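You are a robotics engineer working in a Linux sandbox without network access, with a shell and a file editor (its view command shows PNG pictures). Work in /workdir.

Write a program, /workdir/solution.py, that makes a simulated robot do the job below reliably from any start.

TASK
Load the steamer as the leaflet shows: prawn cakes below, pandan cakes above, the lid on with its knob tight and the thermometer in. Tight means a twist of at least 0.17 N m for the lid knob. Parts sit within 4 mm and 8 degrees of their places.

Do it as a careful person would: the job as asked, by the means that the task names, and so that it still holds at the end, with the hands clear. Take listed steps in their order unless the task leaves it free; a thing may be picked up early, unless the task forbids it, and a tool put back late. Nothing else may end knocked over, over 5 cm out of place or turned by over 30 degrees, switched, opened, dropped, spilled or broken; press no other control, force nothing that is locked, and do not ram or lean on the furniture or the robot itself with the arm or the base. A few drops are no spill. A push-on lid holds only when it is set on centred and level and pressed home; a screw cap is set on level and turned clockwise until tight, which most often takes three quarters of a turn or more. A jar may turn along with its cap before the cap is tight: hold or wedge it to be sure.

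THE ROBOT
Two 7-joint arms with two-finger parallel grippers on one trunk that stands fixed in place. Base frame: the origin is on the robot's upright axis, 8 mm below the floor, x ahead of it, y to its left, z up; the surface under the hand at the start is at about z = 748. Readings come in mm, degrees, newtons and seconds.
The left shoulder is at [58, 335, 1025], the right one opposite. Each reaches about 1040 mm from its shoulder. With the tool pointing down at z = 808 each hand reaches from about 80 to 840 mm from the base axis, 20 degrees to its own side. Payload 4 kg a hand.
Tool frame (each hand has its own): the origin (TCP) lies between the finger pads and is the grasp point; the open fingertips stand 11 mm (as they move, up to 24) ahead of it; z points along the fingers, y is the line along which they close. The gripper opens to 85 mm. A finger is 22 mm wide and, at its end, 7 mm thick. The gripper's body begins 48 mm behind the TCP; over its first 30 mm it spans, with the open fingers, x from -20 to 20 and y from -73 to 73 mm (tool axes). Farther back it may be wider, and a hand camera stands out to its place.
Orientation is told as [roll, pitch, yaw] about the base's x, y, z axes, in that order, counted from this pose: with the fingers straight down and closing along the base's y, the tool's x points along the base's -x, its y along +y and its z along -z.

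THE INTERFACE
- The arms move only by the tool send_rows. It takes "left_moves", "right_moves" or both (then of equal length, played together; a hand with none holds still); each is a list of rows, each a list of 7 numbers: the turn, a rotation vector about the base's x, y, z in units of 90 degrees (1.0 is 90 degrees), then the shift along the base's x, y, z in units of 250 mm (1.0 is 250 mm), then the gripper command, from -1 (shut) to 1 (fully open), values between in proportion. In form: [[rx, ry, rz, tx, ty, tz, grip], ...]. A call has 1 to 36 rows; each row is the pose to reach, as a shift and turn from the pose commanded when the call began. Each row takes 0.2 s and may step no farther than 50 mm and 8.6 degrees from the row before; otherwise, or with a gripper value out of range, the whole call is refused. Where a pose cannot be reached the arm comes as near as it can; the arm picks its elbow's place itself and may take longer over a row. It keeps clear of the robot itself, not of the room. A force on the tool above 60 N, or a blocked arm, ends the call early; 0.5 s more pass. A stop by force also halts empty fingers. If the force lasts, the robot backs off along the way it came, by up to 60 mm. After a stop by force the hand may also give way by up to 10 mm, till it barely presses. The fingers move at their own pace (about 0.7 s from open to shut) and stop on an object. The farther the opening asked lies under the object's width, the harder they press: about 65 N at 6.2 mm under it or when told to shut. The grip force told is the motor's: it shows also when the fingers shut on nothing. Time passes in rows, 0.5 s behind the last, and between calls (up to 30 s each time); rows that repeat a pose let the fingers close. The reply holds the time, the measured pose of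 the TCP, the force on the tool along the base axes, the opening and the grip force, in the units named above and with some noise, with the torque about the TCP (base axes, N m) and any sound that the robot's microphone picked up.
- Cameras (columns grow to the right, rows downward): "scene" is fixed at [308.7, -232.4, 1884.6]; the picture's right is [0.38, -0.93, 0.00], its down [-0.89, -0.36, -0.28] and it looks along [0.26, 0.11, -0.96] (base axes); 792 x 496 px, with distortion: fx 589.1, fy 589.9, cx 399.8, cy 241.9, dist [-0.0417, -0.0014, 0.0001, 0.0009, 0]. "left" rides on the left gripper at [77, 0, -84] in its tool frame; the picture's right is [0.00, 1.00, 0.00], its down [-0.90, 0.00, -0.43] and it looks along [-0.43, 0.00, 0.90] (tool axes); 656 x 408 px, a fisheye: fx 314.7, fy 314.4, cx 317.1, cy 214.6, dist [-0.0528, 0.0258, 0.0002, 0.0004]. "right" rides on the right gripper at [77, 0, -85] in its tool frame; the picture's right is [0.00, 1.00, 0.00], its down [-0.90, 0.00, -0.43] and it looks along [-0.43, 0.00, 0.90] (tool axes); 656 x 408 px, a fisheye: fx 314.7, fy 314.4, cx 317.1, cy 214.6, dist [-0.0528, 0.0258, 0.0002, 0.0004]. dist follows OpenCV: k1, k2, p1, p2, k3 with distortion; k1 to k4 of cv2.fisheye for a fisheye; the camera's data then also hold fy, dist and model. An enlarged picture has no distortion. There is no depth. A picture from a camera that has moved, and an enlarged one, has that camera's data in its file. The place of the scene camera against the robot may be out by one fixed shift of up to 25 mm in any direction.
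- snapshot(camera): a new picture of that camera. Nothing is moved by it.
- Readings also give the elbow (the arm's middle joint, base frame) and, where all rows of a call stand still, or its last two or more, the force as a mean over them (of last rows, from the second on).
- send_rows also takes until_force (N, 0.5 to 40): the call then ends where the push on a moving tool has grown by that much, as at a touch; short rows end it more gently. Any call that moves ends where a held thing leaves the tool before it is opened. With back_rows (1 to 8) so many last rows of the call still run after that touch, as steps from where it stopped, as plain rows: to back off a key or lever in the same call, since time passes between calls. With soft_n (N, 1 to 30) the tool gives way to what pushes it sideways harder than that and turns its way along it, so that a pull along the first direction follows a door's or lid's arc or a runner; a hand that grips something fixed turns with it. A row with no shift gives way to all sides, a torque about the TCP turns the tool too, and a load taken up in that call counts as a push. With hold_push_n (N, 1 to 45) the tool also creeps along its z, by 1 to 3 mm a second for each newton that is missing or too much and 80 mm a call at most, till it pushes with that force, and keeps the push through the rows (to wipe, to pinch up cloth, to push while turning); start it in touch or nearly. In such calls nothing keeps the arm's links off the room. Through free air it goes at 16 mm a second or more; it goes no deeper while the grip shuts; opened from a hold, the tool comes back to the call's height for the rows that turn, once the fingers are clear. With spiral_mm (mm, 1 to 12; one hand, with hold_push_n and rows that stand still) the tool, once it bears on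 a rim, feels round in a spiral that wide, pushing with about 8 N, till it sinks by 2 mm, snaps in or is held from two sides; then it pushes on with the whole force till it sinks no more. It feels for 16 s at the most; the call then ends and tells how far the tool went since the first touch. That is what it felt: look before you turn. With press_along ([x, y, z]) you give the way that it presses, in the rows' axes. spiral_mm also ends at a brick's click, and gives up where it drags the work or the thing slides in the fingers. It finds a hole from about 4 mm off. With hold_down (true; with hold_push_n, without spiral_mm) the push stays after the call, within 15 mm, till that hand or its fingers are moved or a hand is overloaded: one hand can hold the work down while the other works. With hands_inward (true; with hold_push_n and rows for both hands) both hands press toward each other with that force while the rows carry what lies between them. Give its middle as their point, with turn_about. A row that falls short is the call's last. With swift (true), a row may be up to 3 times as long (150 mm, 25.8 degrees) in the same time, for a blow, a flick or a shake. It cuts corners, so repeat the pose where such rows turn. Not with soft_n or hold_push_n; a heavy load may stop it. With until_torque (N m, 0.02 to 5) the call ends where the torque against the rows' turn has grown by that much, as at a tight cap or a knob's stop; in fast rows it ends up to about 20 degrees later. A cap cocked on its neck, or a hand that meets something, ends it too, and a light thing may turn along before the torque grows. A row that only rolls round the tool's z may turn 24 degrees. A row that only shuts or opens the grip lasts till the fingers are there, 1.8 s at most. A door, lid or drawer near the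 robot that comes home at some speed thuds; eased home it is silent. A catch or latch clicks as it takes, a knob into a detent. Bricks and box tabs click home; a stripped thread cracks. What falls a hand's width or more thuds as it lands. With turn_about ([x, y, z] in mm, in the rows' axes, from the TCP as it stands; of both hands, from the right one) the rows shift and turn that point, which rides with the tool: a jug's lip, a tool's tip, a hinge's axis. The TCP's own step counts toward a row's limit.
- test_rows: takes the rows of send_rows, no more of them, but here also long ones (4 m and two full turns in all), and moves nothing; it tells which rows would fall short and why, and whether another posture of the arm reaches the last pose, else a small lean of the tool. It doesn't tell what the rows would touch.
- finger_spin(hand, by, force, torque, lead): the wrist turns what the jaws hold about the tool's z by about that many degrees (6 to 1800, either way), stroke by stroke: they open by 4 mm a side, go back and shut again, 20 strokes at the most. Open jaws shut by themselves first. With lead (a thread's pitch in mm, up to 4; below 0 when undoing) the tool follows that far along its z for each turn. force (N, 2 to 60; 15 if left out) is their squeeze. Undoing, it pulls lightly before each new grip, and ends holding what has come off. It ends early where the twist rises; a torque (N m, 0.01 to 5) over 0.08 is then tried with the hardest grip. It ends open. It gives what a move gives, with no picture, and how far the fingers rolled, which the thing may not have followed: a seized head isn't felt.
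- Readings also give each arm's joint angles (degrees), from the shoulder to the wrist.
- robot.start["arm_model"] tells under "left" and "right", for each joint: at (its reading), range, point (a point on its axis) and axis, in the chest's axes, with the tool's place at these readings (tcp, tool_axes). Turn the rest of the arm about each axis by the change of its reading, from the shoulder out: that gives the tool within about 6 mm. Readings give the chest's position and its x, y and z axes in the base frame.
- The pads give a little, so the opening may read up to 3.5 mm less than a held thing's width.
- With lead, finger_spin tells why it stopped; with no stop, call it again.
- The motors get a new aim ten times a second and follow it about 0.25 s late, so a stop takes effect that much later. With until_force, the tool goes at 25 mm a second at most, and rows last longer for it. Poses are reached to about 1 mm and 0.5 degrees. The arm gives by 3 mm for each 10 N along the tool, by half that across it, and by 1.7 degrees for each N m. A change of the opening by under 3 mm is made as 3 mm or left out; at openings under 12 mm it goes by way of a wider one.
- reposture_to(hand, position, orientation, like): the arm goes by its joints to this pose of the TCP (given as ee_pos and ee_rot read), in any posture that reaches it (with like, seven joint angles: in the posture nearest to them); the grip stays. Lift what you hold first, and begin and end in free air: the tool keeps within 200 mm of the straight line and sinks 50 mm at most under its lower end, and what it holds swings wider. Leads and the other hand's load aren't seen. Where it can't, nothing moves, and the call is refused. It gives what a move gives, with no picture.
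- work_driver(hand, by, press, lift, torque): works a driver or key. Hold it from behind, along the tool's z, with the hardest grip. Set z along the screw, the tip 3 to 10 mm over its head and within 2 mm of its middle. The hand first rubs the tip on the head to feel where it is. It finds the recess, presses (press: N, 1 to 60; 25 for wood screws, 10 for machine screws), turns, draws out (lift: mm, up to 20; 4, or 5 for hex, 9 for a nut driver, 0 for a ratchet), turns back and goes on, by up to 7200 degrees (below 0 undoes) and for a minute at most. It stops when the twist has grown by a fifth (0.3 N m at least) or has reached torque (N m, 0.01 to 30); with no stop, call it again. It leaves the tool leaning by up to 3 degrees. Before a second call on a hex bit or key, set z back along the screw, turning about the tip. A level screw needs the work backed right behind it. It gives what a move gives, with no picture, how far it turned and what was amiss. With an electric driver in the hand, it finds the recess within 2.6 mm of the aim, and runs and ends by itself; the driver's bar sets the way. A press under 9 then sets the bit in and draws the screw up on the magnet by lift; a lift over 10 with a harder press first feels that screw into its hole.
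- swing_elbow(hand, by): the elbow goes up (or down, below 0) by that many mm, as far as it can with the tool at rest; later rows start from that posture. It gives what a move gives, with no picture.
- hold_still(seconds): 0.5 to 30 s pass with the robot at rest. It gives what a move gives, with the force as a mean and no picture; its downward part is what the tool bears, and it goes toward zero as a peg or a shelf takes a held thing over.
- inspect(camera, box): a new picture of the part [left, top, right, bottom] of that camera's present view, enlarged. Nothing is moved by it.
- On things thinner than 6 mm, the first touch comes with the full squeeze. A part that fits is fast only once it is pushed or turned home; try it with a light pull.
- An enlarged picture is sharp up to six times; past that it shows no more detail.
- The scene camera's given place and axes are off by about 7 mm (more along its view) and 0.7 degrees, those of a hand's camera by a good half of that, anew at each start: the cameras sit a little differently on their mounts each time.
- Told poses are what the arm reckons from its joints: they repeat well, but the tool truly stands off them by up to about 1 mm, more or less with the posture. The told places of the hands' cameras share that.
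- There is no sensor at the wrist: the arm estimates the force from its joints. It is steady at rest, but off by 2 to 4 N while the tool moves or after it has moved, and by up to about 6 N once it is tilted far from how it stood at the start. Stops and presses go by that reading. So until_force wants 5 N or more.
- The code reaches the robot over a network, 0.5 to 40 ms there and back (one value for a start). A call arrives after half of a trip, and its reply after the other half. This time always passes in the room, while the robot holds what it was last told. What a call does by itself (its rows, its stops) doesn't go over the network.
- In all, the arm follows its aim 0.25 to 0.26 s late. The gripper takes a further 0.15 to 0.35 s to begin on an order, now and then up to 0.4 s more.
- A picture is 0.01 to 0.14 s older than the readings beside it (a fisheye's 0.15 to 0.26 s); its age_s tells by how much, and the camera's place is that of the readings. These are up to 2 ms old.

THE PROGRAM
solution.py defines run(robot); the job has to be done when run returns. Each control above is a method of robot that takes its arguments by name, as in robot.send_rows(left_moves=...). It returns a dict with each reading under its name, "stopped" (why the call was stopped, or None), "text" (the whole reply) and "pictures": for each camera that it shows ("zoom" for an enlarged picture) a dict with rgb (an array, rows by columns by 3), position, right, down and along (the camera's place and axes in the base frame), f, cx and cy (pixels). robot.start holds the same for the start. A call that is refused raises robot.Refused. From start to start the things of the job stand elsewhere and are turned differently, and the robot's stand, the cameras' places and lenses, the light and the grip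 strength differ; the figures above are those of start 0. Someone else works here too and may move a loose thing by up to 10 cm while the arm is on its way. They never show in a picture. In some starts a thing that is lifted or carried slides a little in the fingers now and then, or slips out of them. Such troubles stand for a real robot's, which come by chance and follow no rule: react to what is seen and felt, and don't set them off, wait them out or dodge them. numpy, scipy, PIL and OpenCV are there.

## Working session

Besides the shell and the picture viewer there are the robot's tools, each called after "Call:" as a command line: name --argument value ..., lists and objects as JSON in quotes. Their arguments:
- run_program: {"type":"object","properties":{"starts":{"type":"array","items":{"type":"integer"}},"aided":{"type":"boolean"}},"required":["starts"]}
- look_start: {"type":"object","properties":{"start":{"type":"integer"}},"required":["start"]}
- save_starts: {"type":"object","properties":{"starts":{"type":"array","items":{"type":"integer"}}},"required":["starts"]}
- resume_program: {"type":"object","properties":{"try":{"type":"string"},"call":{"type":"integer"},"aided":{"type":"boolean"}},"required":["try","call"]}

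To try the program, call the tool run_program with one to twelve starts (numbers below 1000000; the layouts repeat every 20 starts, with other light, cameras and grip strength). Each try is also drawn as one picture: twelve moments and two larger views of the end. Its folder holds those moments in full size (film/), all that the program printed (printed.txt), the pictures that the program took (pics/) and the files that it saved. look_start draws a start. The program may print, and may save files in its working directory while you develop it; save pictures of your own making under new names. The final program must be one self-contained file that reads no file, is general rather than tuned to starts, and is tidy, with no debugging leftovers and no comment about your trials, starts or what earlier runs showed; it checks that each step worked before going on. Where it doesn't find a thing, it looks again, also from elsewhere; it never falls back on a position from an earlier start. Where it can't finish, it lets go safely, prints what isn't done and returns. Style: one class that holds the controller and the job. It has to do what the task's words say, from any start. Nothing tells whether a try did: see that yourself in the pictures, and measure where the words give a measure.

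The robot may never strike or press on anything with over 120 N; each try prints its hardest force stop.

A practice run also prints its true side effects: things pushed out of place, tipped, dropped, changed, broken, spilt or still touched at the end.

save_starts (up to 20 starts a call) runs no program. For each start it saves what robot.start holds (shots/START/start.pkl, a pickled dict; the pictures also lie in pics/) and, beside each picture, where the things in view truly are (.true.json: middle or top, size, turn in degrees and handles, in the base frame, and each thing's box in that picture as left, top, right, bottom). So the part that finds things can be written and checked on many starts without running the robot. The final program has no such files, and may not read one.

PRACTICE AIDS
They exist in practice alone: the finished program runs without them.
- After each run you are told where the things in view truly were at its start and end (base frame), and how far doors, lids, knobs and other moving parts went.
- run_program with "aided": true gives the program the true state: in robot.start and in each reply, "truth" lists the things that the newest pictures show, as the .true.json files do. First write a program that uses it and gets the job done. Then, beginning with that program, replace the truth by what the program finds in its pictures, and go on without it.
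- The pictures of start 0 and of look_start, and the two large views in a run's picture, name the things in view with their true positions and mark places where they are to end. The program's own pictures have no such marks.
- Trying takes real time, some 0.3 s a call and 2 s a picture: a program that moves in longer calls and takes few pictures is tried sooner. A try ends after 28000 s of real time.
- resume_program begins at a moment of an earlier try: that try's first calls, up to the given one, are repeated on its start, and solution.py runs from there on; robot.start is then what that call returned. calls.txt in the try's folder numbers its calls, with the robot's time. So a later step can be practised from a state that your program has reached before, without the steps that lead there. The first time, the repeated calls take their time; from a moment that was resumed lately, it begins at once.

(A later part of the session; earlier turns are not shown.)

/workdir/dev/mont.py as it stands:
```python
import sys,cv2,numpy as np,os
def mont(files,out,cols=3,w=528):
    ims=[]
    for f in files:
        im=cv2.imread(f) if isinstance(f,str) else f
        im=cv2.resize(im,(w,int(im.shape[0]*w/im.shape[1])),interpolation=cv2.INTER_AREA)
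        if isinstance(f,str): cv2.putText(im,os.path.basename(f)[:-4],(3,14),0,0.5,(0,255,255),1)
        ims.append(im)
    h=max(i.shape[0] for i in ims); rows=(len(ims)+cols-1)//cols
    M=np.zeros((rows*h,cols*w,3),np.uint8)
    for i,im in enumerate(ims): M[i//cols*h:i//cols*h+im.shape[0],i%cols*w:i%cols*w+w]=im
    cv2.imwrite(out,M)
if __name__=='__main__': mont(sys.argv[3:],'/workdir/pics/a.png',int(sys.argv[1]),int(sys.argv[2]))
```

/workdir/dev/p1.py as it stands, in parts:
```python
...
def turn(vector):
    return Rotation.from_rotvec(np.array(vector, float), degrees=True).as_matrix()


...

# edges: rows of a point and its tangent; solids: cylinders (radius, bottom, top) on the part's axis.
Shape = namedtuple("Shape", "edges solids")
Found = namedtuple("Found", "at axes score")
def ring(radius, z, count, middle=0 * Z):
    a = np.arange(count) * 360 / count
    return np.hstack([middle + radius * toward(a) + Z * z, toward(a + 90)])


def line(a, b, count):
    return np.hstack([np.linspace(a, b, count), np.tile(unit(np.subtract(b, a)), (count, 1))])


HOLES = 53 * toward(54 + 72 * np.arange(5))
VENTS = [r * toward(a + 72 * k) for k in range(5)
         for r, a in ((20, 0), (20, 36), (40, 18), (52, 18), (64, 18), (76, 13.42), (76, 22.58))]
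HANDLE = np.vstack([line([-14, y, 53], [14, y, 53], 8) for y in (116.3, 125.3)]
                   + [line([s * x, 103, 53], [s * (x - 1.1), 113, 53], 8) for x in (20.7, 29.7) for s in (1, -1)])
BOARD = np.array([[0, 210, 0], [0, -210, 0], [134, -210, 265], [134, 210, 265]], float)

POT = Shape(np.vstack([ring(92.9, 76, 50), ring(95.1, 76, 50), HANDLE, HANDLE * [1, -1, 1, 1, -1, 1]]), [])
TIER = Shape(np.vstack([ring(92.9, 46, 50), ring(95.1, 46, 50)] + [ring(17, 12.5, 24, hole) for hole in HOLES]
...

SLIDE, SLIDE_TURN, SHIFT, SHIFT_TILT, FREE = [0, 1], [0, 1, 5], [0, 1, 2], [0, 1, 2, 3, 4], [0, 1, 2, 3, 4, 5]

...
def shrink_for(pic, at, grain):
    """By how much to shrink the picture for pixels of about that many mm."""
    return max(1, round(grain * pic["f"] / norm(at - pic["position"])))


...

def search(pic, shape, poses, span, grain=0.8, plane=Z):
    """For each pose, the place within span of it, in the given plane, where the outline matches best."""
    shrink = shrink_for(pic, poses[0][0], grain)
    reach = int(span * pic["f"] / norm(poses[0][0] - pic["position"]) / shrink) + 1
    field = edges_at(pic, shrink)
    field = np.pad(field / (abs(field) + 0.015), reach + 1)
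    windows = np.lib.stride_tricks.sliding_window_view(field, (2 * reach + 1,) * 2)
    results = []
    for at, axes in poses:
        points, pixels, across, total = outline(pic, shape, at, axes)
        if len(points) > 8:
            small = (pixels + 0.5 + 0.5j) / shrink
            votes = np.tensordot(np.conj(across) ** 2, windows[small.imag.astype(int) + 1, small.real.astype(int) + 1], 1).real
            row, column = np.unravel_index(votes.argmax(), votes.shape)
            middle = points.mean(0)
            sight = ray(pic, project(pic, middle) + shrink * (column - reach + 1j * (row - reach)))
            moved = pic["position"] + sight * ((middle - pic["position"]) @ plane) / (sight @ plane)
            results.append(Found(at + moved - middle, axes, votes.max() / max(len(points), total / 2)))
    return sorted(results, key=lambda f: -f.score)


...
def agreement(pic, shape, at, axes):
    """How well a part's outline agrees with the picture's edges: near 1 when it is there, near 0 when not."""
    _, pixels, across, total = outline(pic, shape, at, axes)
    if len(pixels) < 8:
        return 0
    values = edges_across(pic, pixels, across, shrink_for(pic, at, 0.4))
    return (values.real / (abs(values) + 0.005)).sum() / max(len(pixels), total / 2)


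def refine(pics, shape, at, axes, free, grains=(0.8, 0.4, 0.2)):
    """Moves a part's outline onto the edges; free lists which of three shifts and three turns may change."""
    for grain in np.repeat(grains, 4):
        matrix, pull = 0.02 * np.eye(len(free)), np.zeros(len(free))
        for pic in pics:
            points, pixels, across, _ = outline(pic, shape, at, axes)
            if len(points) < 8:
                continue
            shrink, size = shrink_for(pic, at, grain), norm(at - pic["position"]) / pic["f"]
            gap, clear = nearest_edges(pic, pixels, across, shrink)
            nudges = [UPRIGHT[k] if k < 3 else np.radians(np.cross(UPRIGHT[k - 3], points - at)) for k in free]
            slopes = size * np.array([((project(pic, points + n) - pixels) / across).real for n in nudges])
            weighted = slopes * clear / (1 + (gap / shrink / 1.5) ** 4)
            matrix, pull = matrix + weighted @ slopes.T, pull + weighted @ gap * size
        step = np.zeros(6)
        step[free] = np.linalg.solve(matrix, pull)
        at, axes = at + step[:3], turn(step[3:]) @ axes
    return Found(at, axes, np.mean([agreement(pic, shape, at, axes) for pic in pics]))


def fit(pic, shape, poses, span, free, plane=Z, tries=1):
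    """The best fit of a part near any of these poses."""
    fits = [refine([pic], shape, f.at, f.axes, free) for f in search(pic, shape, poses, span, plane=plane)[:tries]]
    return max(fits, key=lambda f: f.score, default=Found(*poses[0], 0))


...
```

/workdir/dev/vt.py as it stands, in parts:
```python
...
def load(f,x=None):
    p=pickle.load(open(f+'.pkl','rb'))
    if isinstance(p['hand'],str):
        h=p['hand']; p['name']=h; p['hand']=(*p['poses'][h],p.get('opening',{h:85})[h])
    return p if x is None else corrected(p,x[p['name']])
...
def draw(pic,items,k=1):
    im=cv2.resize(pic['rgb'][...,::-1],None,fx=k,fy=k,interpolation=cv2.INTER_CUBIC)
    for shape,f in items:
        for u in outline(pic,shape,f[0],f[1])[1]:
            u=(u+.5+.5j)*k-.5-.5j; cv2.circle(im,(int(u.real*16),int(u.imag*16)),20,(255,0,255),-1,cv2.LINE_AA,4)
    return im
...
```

View /workdir/pics/a.png

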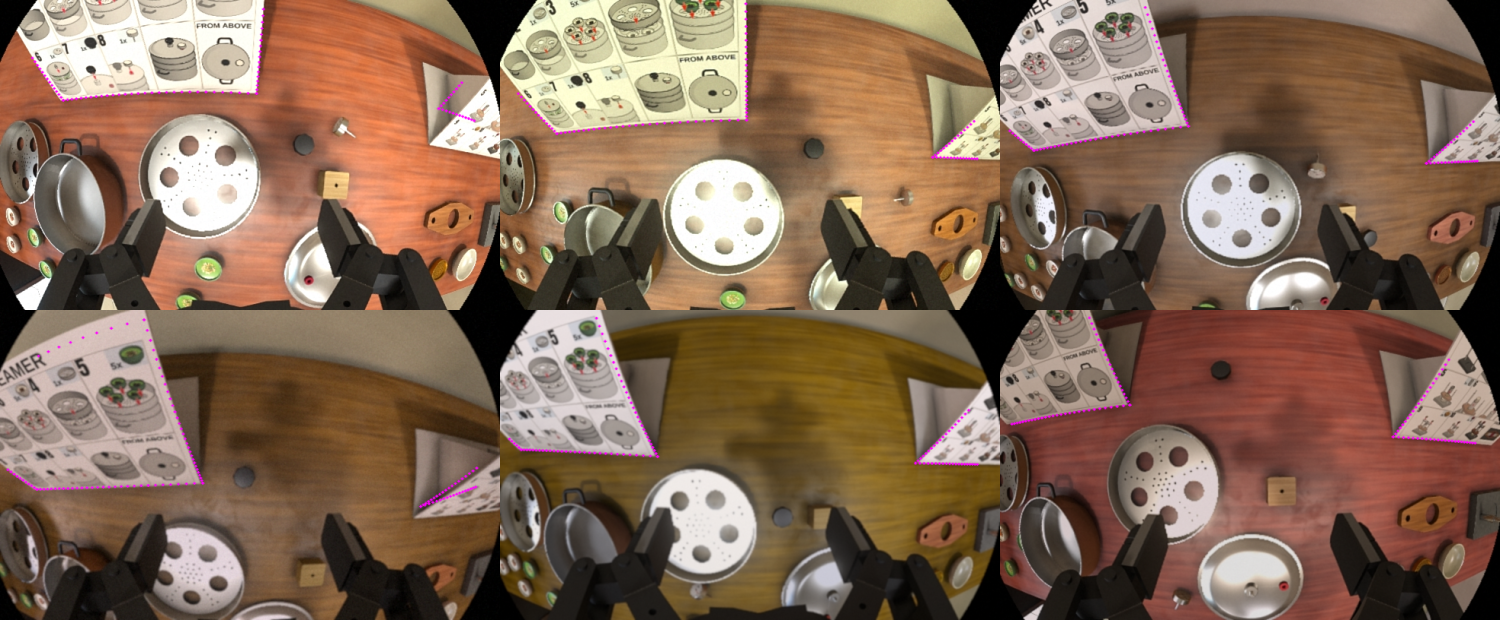

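View /workdir/pics/b.png

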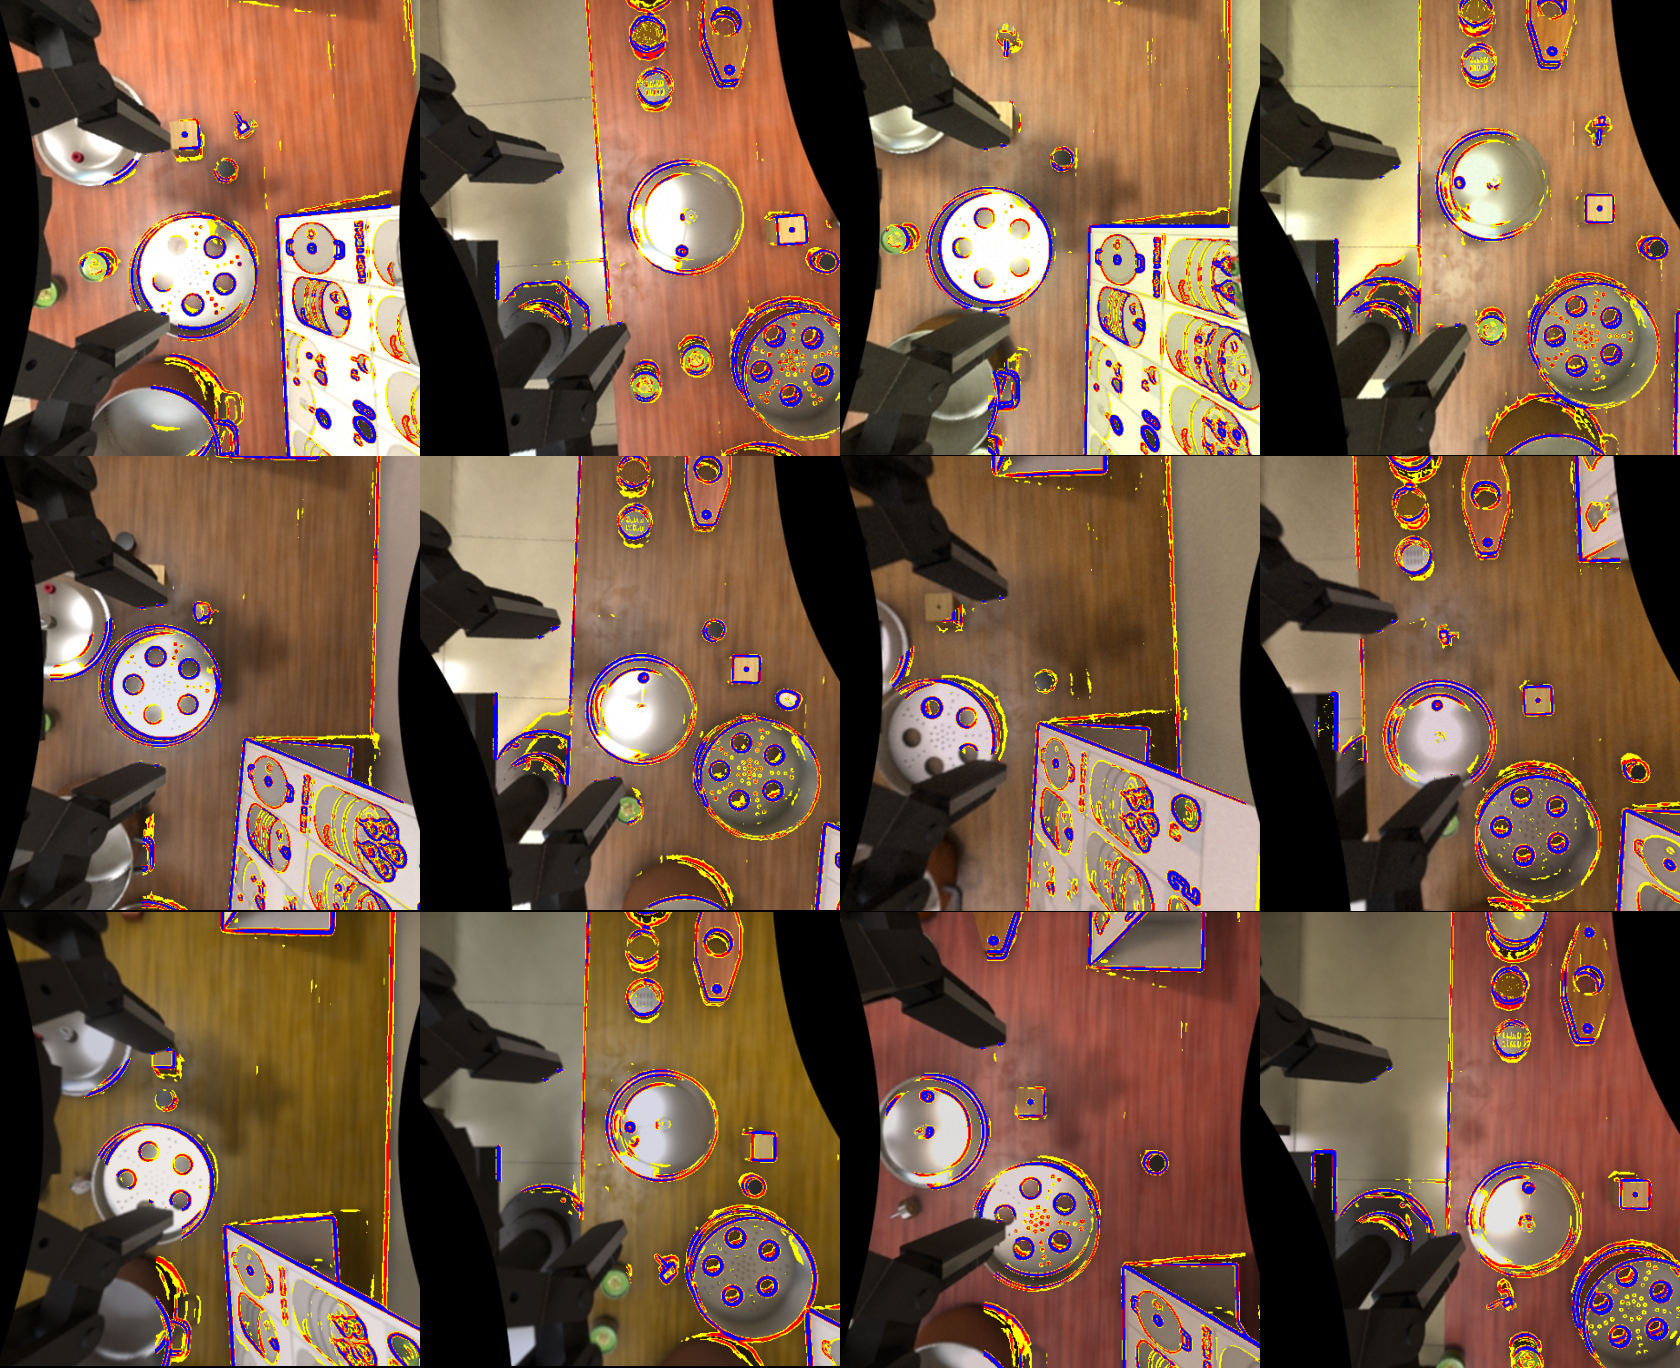

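```bash
cd /workdir && cat > dev/t8.py <<'E'
from vt import *
G2=Shape(np.vstack([ring(16,-6,36),ring(17,-5,18),ring(17,6,36),ring(1.2,36,8)]),[(17,-5,6),(2,6,32)])
ims=[]
for n in 'abcfghij':
    p=load('runs/013_start4/'+n); t=[t for t in p['truth'] if t['name']=='thermometer']
    p['hand']=(*p['hand'][:2],{'a':4,'b':55,'c':4,'f':34,'g':30,'h':34,'i':34,'j':14}[n])
    print(n,p['rgb'].shape,t[0]['centre'],t[0]['tilt'],t[0]['yaw'])
    im=p['rgb'][...,::-1]; ims.append(im)
mont(ims,'pics/a.png',4,480)
E
python3 dev/t8.py; cat runs/013_start4/calls.txt | tail -5 | cut -c1-300
```

```text
a (656, 656, 3) [497.0, -205.0, 857.0] 180 -64.0
b (656, 656, 3) [478.0, -260.0, 955.0] 40 157.0
c (656, 656, 3) [478.0, -260.0, 955.0] 40 157.0
f (656, 656, 3) [478.0, -260.0, 955.0] 40 157.0
g (656, 656, 3) [478.0, -260.0, 955.0] 40 157.0
h (656, 656, 3) [616.0, -55.0, 898.0] 0 53.0
i (656, 656, 3) [617.0, -55.0, 869.0] 0 53.0
j (656, 656, 3) [617.0, -56.0, 868.0] 0 53.0
289 486.8 s send_rows
290 487.8 s send_rows
291 488.7 s send_rows
292 489.6 s send_rows
293 489.6 s inspect
```

View /workdir/pics/a.png

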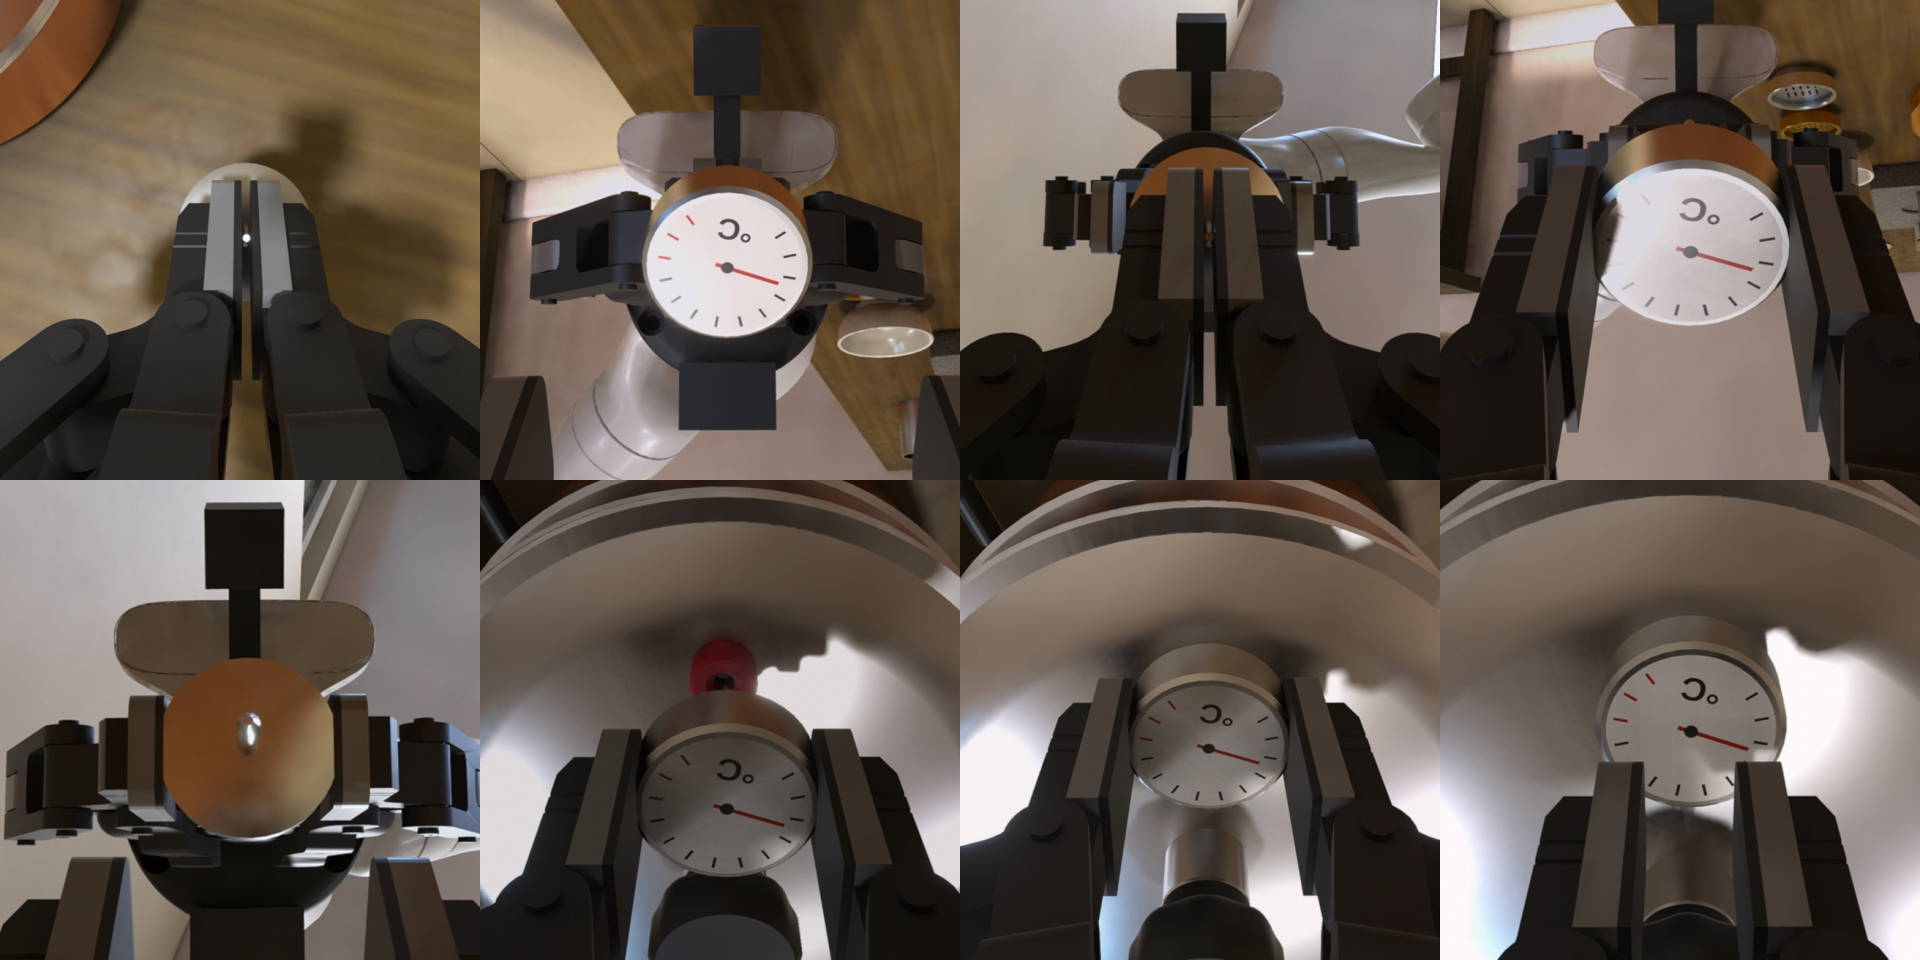

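```bash
cd /workdir && cat > dev/t8.py <<'E'
from vt import *
P={}
for n in 'bfhij':
    p=load('runs/013_start4/'+n); p['hand']=(*p['hand'][:2],{'a':4,'b':55,'c':4,'f':34,'g':30,'h':34,'i':34,'j':14}[n]); P[n]=p
for rf,zb in product((15.6,15.9,16.2),(-5.4,-5,-4.6)):
    G=Shape(np.vstack([ring(rf,-6,48),ring(17,zb,36),ring(17,6,36)]),[(17,zb,6),(2,6,33)]); out=[]; ims=[]
    for n in 'bfhi':
        p=P[n]; t,R,_=p['hand']; f=fit(p,G,[(t+R@[0,0,76 if n=='b' else 16],R)],6,SHIFT_TILT if n in'hi' else FREE,R[:,2])
        out.append('%s %s %s %.2f'%(n,(f.at-t)@R,np.degrees(f.axes[:,2]@R)[:2].round(1),f.score)); ims.append(draw(p,[(G,f)]))
    print(rf,zb,*out)
    if (rf,zb)==(15.9,-5): mont(ims,'pics/a.png',4,480)
E
python3 dev/t8.py
```

```text
15.6 -5.4 b [-3.02  0.21 77.07] [ 3.6 -3.9] 0.86 f [ 0.45 -0.69 15.23] [4.4 2.7] 0.53 h [ 1.2   2.31 15.07] [ 1.1 -0.8] 0.47 i [-4.2   0.8  21.42] [-0.4 -0.1] 0.71
15.6 -5 b [-3.31  0.08 77.98] [-2.5  0.8] 0.92 f [ 1.23 -0.92 13.62] [ 3.4 -1.1] 0.59 h [-0.63  2.18 16.64] [ 2.  -6.4] 0.55 i [-1.73  1.64 18.18] [ 1.9 -1.5] 0.57
15.6 -4.6 b [-2.31 -0.21 76.11] [ 1.  -0.3] 0.88 f [-4.    0.48 20.21] [-1.8  2.6] 0.73 h [-4.58  2.31 21.19] [-1.8 -5.1] 0.56 i [-3.64  2.57 20.12] [-0.3 -2.2] 0.49
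15.9 -5.4 b [-3.85  0.15 79.4 ] [-1.2  0. ] 0.94 f [-1.28  0.01 17.1 ] [2.3 5.4] 0.64 h [-1.94  1.71 18.07] [ 2.2 -5.2] 0.61 i [-0.19  2.16 16.62] [2.2 1.1] 0.52
15.9 -5 b [-3.92  0.15 79.58] [-0.8  0.1] 0.94 f [-1.78 -0.15 18.09] [-0.2  5.4] 0.68 h [-3.76  1.08 20.61] [ 0.5 -8.4] 0.64 i [-4.35  2.5  21.34] [-0.6 -1.4] 0.53
15.9 -4.6 b [-3.81  0.16 79.37] [-0.4  0.2] 0.94 f [-2.3   0.64 18.95] [-3.7  1.7] 0.62 h [-2.2   1.66 18.52] [ 0.2 -4.4] 0.62 i [ 0.92  3.52 13.11] [ 0.1 -1.6] 0.22
16.2 -5.4 b [-4.34  0.16 80.82] [ 0.4 -0.1] 0.95 f [-2.57 -0.18 19.05] [0.5 3.8] 0.68 h [ 3.86 -2.43 11.42] [ 8.2 -3.8] 0.39 i [-3.62  2.53 20.84] [ 0.4 -1.9] 0.52
16.2 -5 b [-4.35  0.17 80.71] [0.3 0.2] 0.93 f [-0.57 -0.4  16.65] [1.8 5.7] 0.62 h [-2.71  2.83 19.32] [ 0.7 -2. ] 0.52 i [-1.11  2.06 16.28] [1.  5.3] 0.44
16.2 -4.6 b [-4.25  0.17 80.33] [0.3 0.2] 0.94 f [-0.76  0.09 15.71] [-1.8  1.8] 0.48 h [ 3.15 -1.57 12.13] [4.4 0.9] 0.42 i [-5.22  1.53 22.28] [-0.   3.2] 0.68
```

View /workdir/pics/a.png

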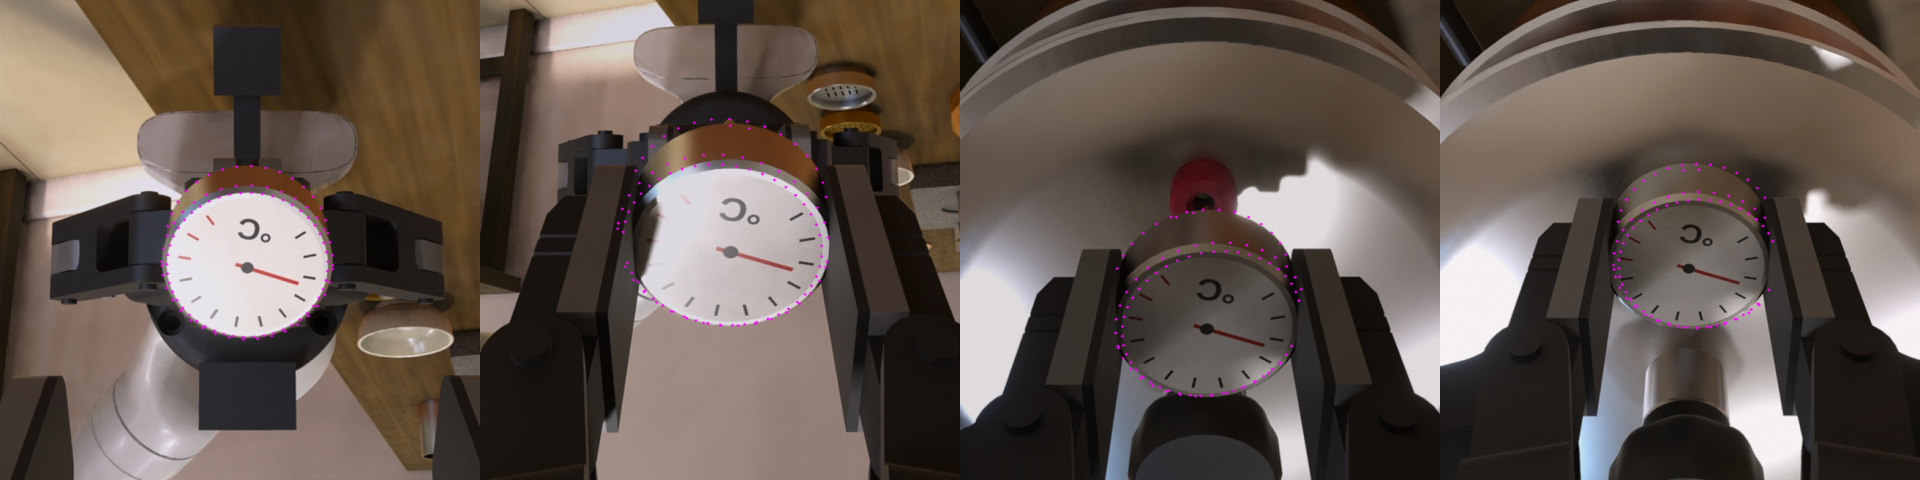

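```bash
cd /workdir && python3 - <<'E'
import re
s=open('dev/p1.py').read()
s=s.replace('''# edges: rows of a point and its tangent; solids: cylinders (radius, bottom, top) on the part's axis.
Shape = namedtuple("Shape", "edges solids")''','''# edges: rows of a point and its tangent; grain: the pixel size at which to search for them;
# solids: cylinders (radius, bottom, top) on the part's axis, which hide edges and have a silhouette.
Shape = namedtuple("Shape", "edges grain solids", defaults=[()])''')
a=s.index('POT = Shape'); b=s.index('SLIDE, SLIDE_TURN')
s=s[:a]+'''POT = Shape(np.vstack([ring(92.9, 76, 50), ring(95.1, 76, 50), HANDLE, HANDLE * [1, -1, 1, 1, -1, 1]]), 0.8)
TIER = Shape(np.vstack([ring(92.9, 46, 50), ring(95.1, 46, 50)] + [ring(17, 12.5, 24, hole) for hole in HOLES]
                       + [ring(1.8, 12.5, 4, vent) for vent in VENTS]), 0.8)
CUP = Shape(np.vstack([ring(23.5, 26, 60), ring(21.8, 26, 36)]), 0.6)
LID = Shape(np.vstack([ring(95.6, 9, 50), ring(89.4, 9, 50), ring(9.9, 40, 24), ring(7.9, 35, 24, 56 * X)]), 0.8)
KNOB = Shape(ring(15.9, 24, 48), 0.6)
GAUGE = Shape(np.vstack([ring(1.3, -6, 12), ring(16, -6, 36), ring(17, -5, 36), ring(17, 6, 36)]), 0.45,
              [(17, -5, 6), (2, 6, 33)])
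LEAFLET = Shape(np.vstack([line(BOARD[k - 1], BOARD[k], 30) for k in range(4)]), 3)

'''+s[b:]
s=s.replace('def search(pic, shape, poses, span, grain=0.8, plane=Z):','def search(pic, shape, poses, span, plane=Z):').replace('shrink = shrink_for(pic, poses[0][0], grain)','shrink = shrink_for(pic, poses[0][0], shape.grain)')
s=s.replace('shrink_for(pic, at, 0.4))','shrink_for(pic, at, shape.grain / 2))')
s=s.replace('''def refine(pics, shape, at, axes, free, grains=(0.8, 0.4, 0.2)):
    """Moves a part's outline onto the edges; free lists which of three shifts and three turns may change."""
    for grain in np.repeat(grains, 4):''','''def refine(pics, shape, at, axes, free, frame=UPRIGHT):
    """Moves a part's outline onto the edges; free lists which of the frame's three shifts and three turns may change."""
    for grain in shape.grain / np.repeat([1, 2, 4], 4):''')
s=s.replace('''nudges = [UPRIGHT[k] if k < 3 else np.radians(np.cross(UPRIGHT[k - 3], points - at)) for k in free]''','''nudges = [frame[:, k] if k < 3 else np.radians(np.cross(frame[:, k - 3], points - at)) for k in free]''')
s=s.replace('at, axes = at + step[:3], turn(step[3:]) @ axes','at, axes = at + frame @ step[:3], turn(frame @ step[3:]) @ axes')
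s=s.replace('''def fit(pic, shape, poses, span, free, plane=Z, tries=1):''','''def fit(pic, shape, poses, span, free, frame=UPRIGHT, tries=1):''')
s=s.replace('''fits = [refine([pic], shape, f.at, f.axes, free) for f in search(pic, shape, poses, span, plane=plane)[:tries]]''','''fits = [refine([pic], shape, f.at, f.axes, free, frame) for f in search(pic, shape, poses, span, frame[:, 2])[:tries]]''')
open('dev/p1.py','w').write(s)
E
cat > dev/t8.py <<'E'
from vt import *
np.set_printoptions(precision=1)
P={}
for n in 'bfhij':
    p=load('runs/013_start4/'+n); p['hand']=(*p['hand'][:2],{'a':4,'b':55,'c':4,'f':38,'g':30,'h':38,'i':38,'j':14}[n]); P[n]=p
for rf,zb in product((15.8,16,16.2),(-5.4,-5.2,-5,-4.7)):
    G=Shape(np.vstack([ring(1.3,-6,12),ring(rf,-6,36),ring(17,zb,36),ring(17,6,36)]),.45,[(17,zb,6),(2,6,33)]); out=[]; ims=[]
    for n in 'bfhi':
        p=P[n]; t,R,_=p['hand']; f=fit(p,G,[(t+R@[0,0,z+(76 if n=='b' else 16)],R@turn(Y*a)) for z in(-3,0,3) for a in range(-9,10,3)],6,[0,1,2,4],R,6)
        out.append('%s %s %s %.2f'%(n,(f.at-t)@R,np.degrees(f.axes[:,2]@R)[0].round(1),f.score)); ims.append(draw(p,[(G,f)]))
    print(rf,zb,*out)
E
python3 dev/t8.py
```

```text
15.8 -5.4 b [-4.1  0.2 80.5] -0.3 0.93 f [-3.4  0.8 19.5] -0.9 0.74 h [-3.7  0.9 20.1] -1.0 0.76 i [-3.5  0.8 20.1] -0.6 0.70
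15.8 -5.2 b [-4.   0.2 80.1] -0.3 0.93 f [-3.4  0.8 19.6] -0.6 0.77 h [-3.8  0.9 20.3] -0.7 0.78 i [-3.2  0.8 19.9] 0.3 0.77
15.8 -5 b [-3.8  0.2 79.7] -0.4 0.93 f [-3.5  0.8 19.7] -0.3 0.78 h [-3.8  0.9 20.3] -0.4 0.78 i [-3.5  0.8 20.1] -0.1 0.77
15.8 -4.7 b [-3.7  0.2 79.3] -0.5 0.93 f [-3.4  0.8 19.5] 0.2 0.77 h [-3.7  0.9 20.1] -0.5 0.79 i [-3.5  0.8 19.9] -0.1 0.77
16 -5.4 b [-4.1  0.2 80.3] -0.1 0.93 f [-3.8  0.8 20.1] -0.4 0.78 h [-4.1  0.9 20.8] -0.1 0.76 i [-3.8  0.8 20.6] 0.3 0.74
16 -5.2 b [-4.   0.1 80.1] -0.0 0.93 f [-3.7  0.8 20.1] -0.1 0.79 h [-4.   0.9 20.7] -0.1 0.77 i [-3.7  0.8 20.5] 0.3 0.76
16 -5 b [-4.   0.1 80. ] -0.0 0.93 f [-3.7  0.8 20.1] 0.1 0.79 h [-3.9  0.9 20.5] -0.1 0.77 i [-3.4  0.7 19.9] 0.6 0.77
16 -4.7 b [-4.   0.2 79.7] -0.0 0.93 f [-3.7  0.8 19.9] 0.2 0.79 h [-3.9  0.9 20.3] -0.0 0.78 i [-3.6  0.8 20.2] 0.4 0.76
16.2 -5.4 b [-4.3  0.2 80.8] 0.9 0.92 f [-4.2  0.8 20.9] -0.6 0.74 h [-4.2  0.9 21. ] 0.9 0.73 i [-3.9  0.8 20.8] 1.2 0.67
16.2 -5.2 b [-4.2  0.2 80.6] 0.5 0.93 f [-4.1  0.8 20.7] -0.2 0.77 h [-4.1  1.  20.8] 0.6 0.76 i [-3.9  0.8 20.7] 1.0 0.72
16.2 -5 b [-4.2  0.2 80.4] 0.4 0.93 f [-4.   0.8 20.4] 0.3 0.79 h [-4.1  1.  20.7] 0.3 0.77 i [-3.8  0.8 20.5] 0.8 0.74
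16.2 -4.7 b [-4.1  0.1 80.2] 0.5 0.93 f [-4.   0.8 20.4] 0.7 0.79 h [-3.9  1.  20.3] 0.3 0.77 i [-3.8  0.8 20.5] 1.2 0.74
```

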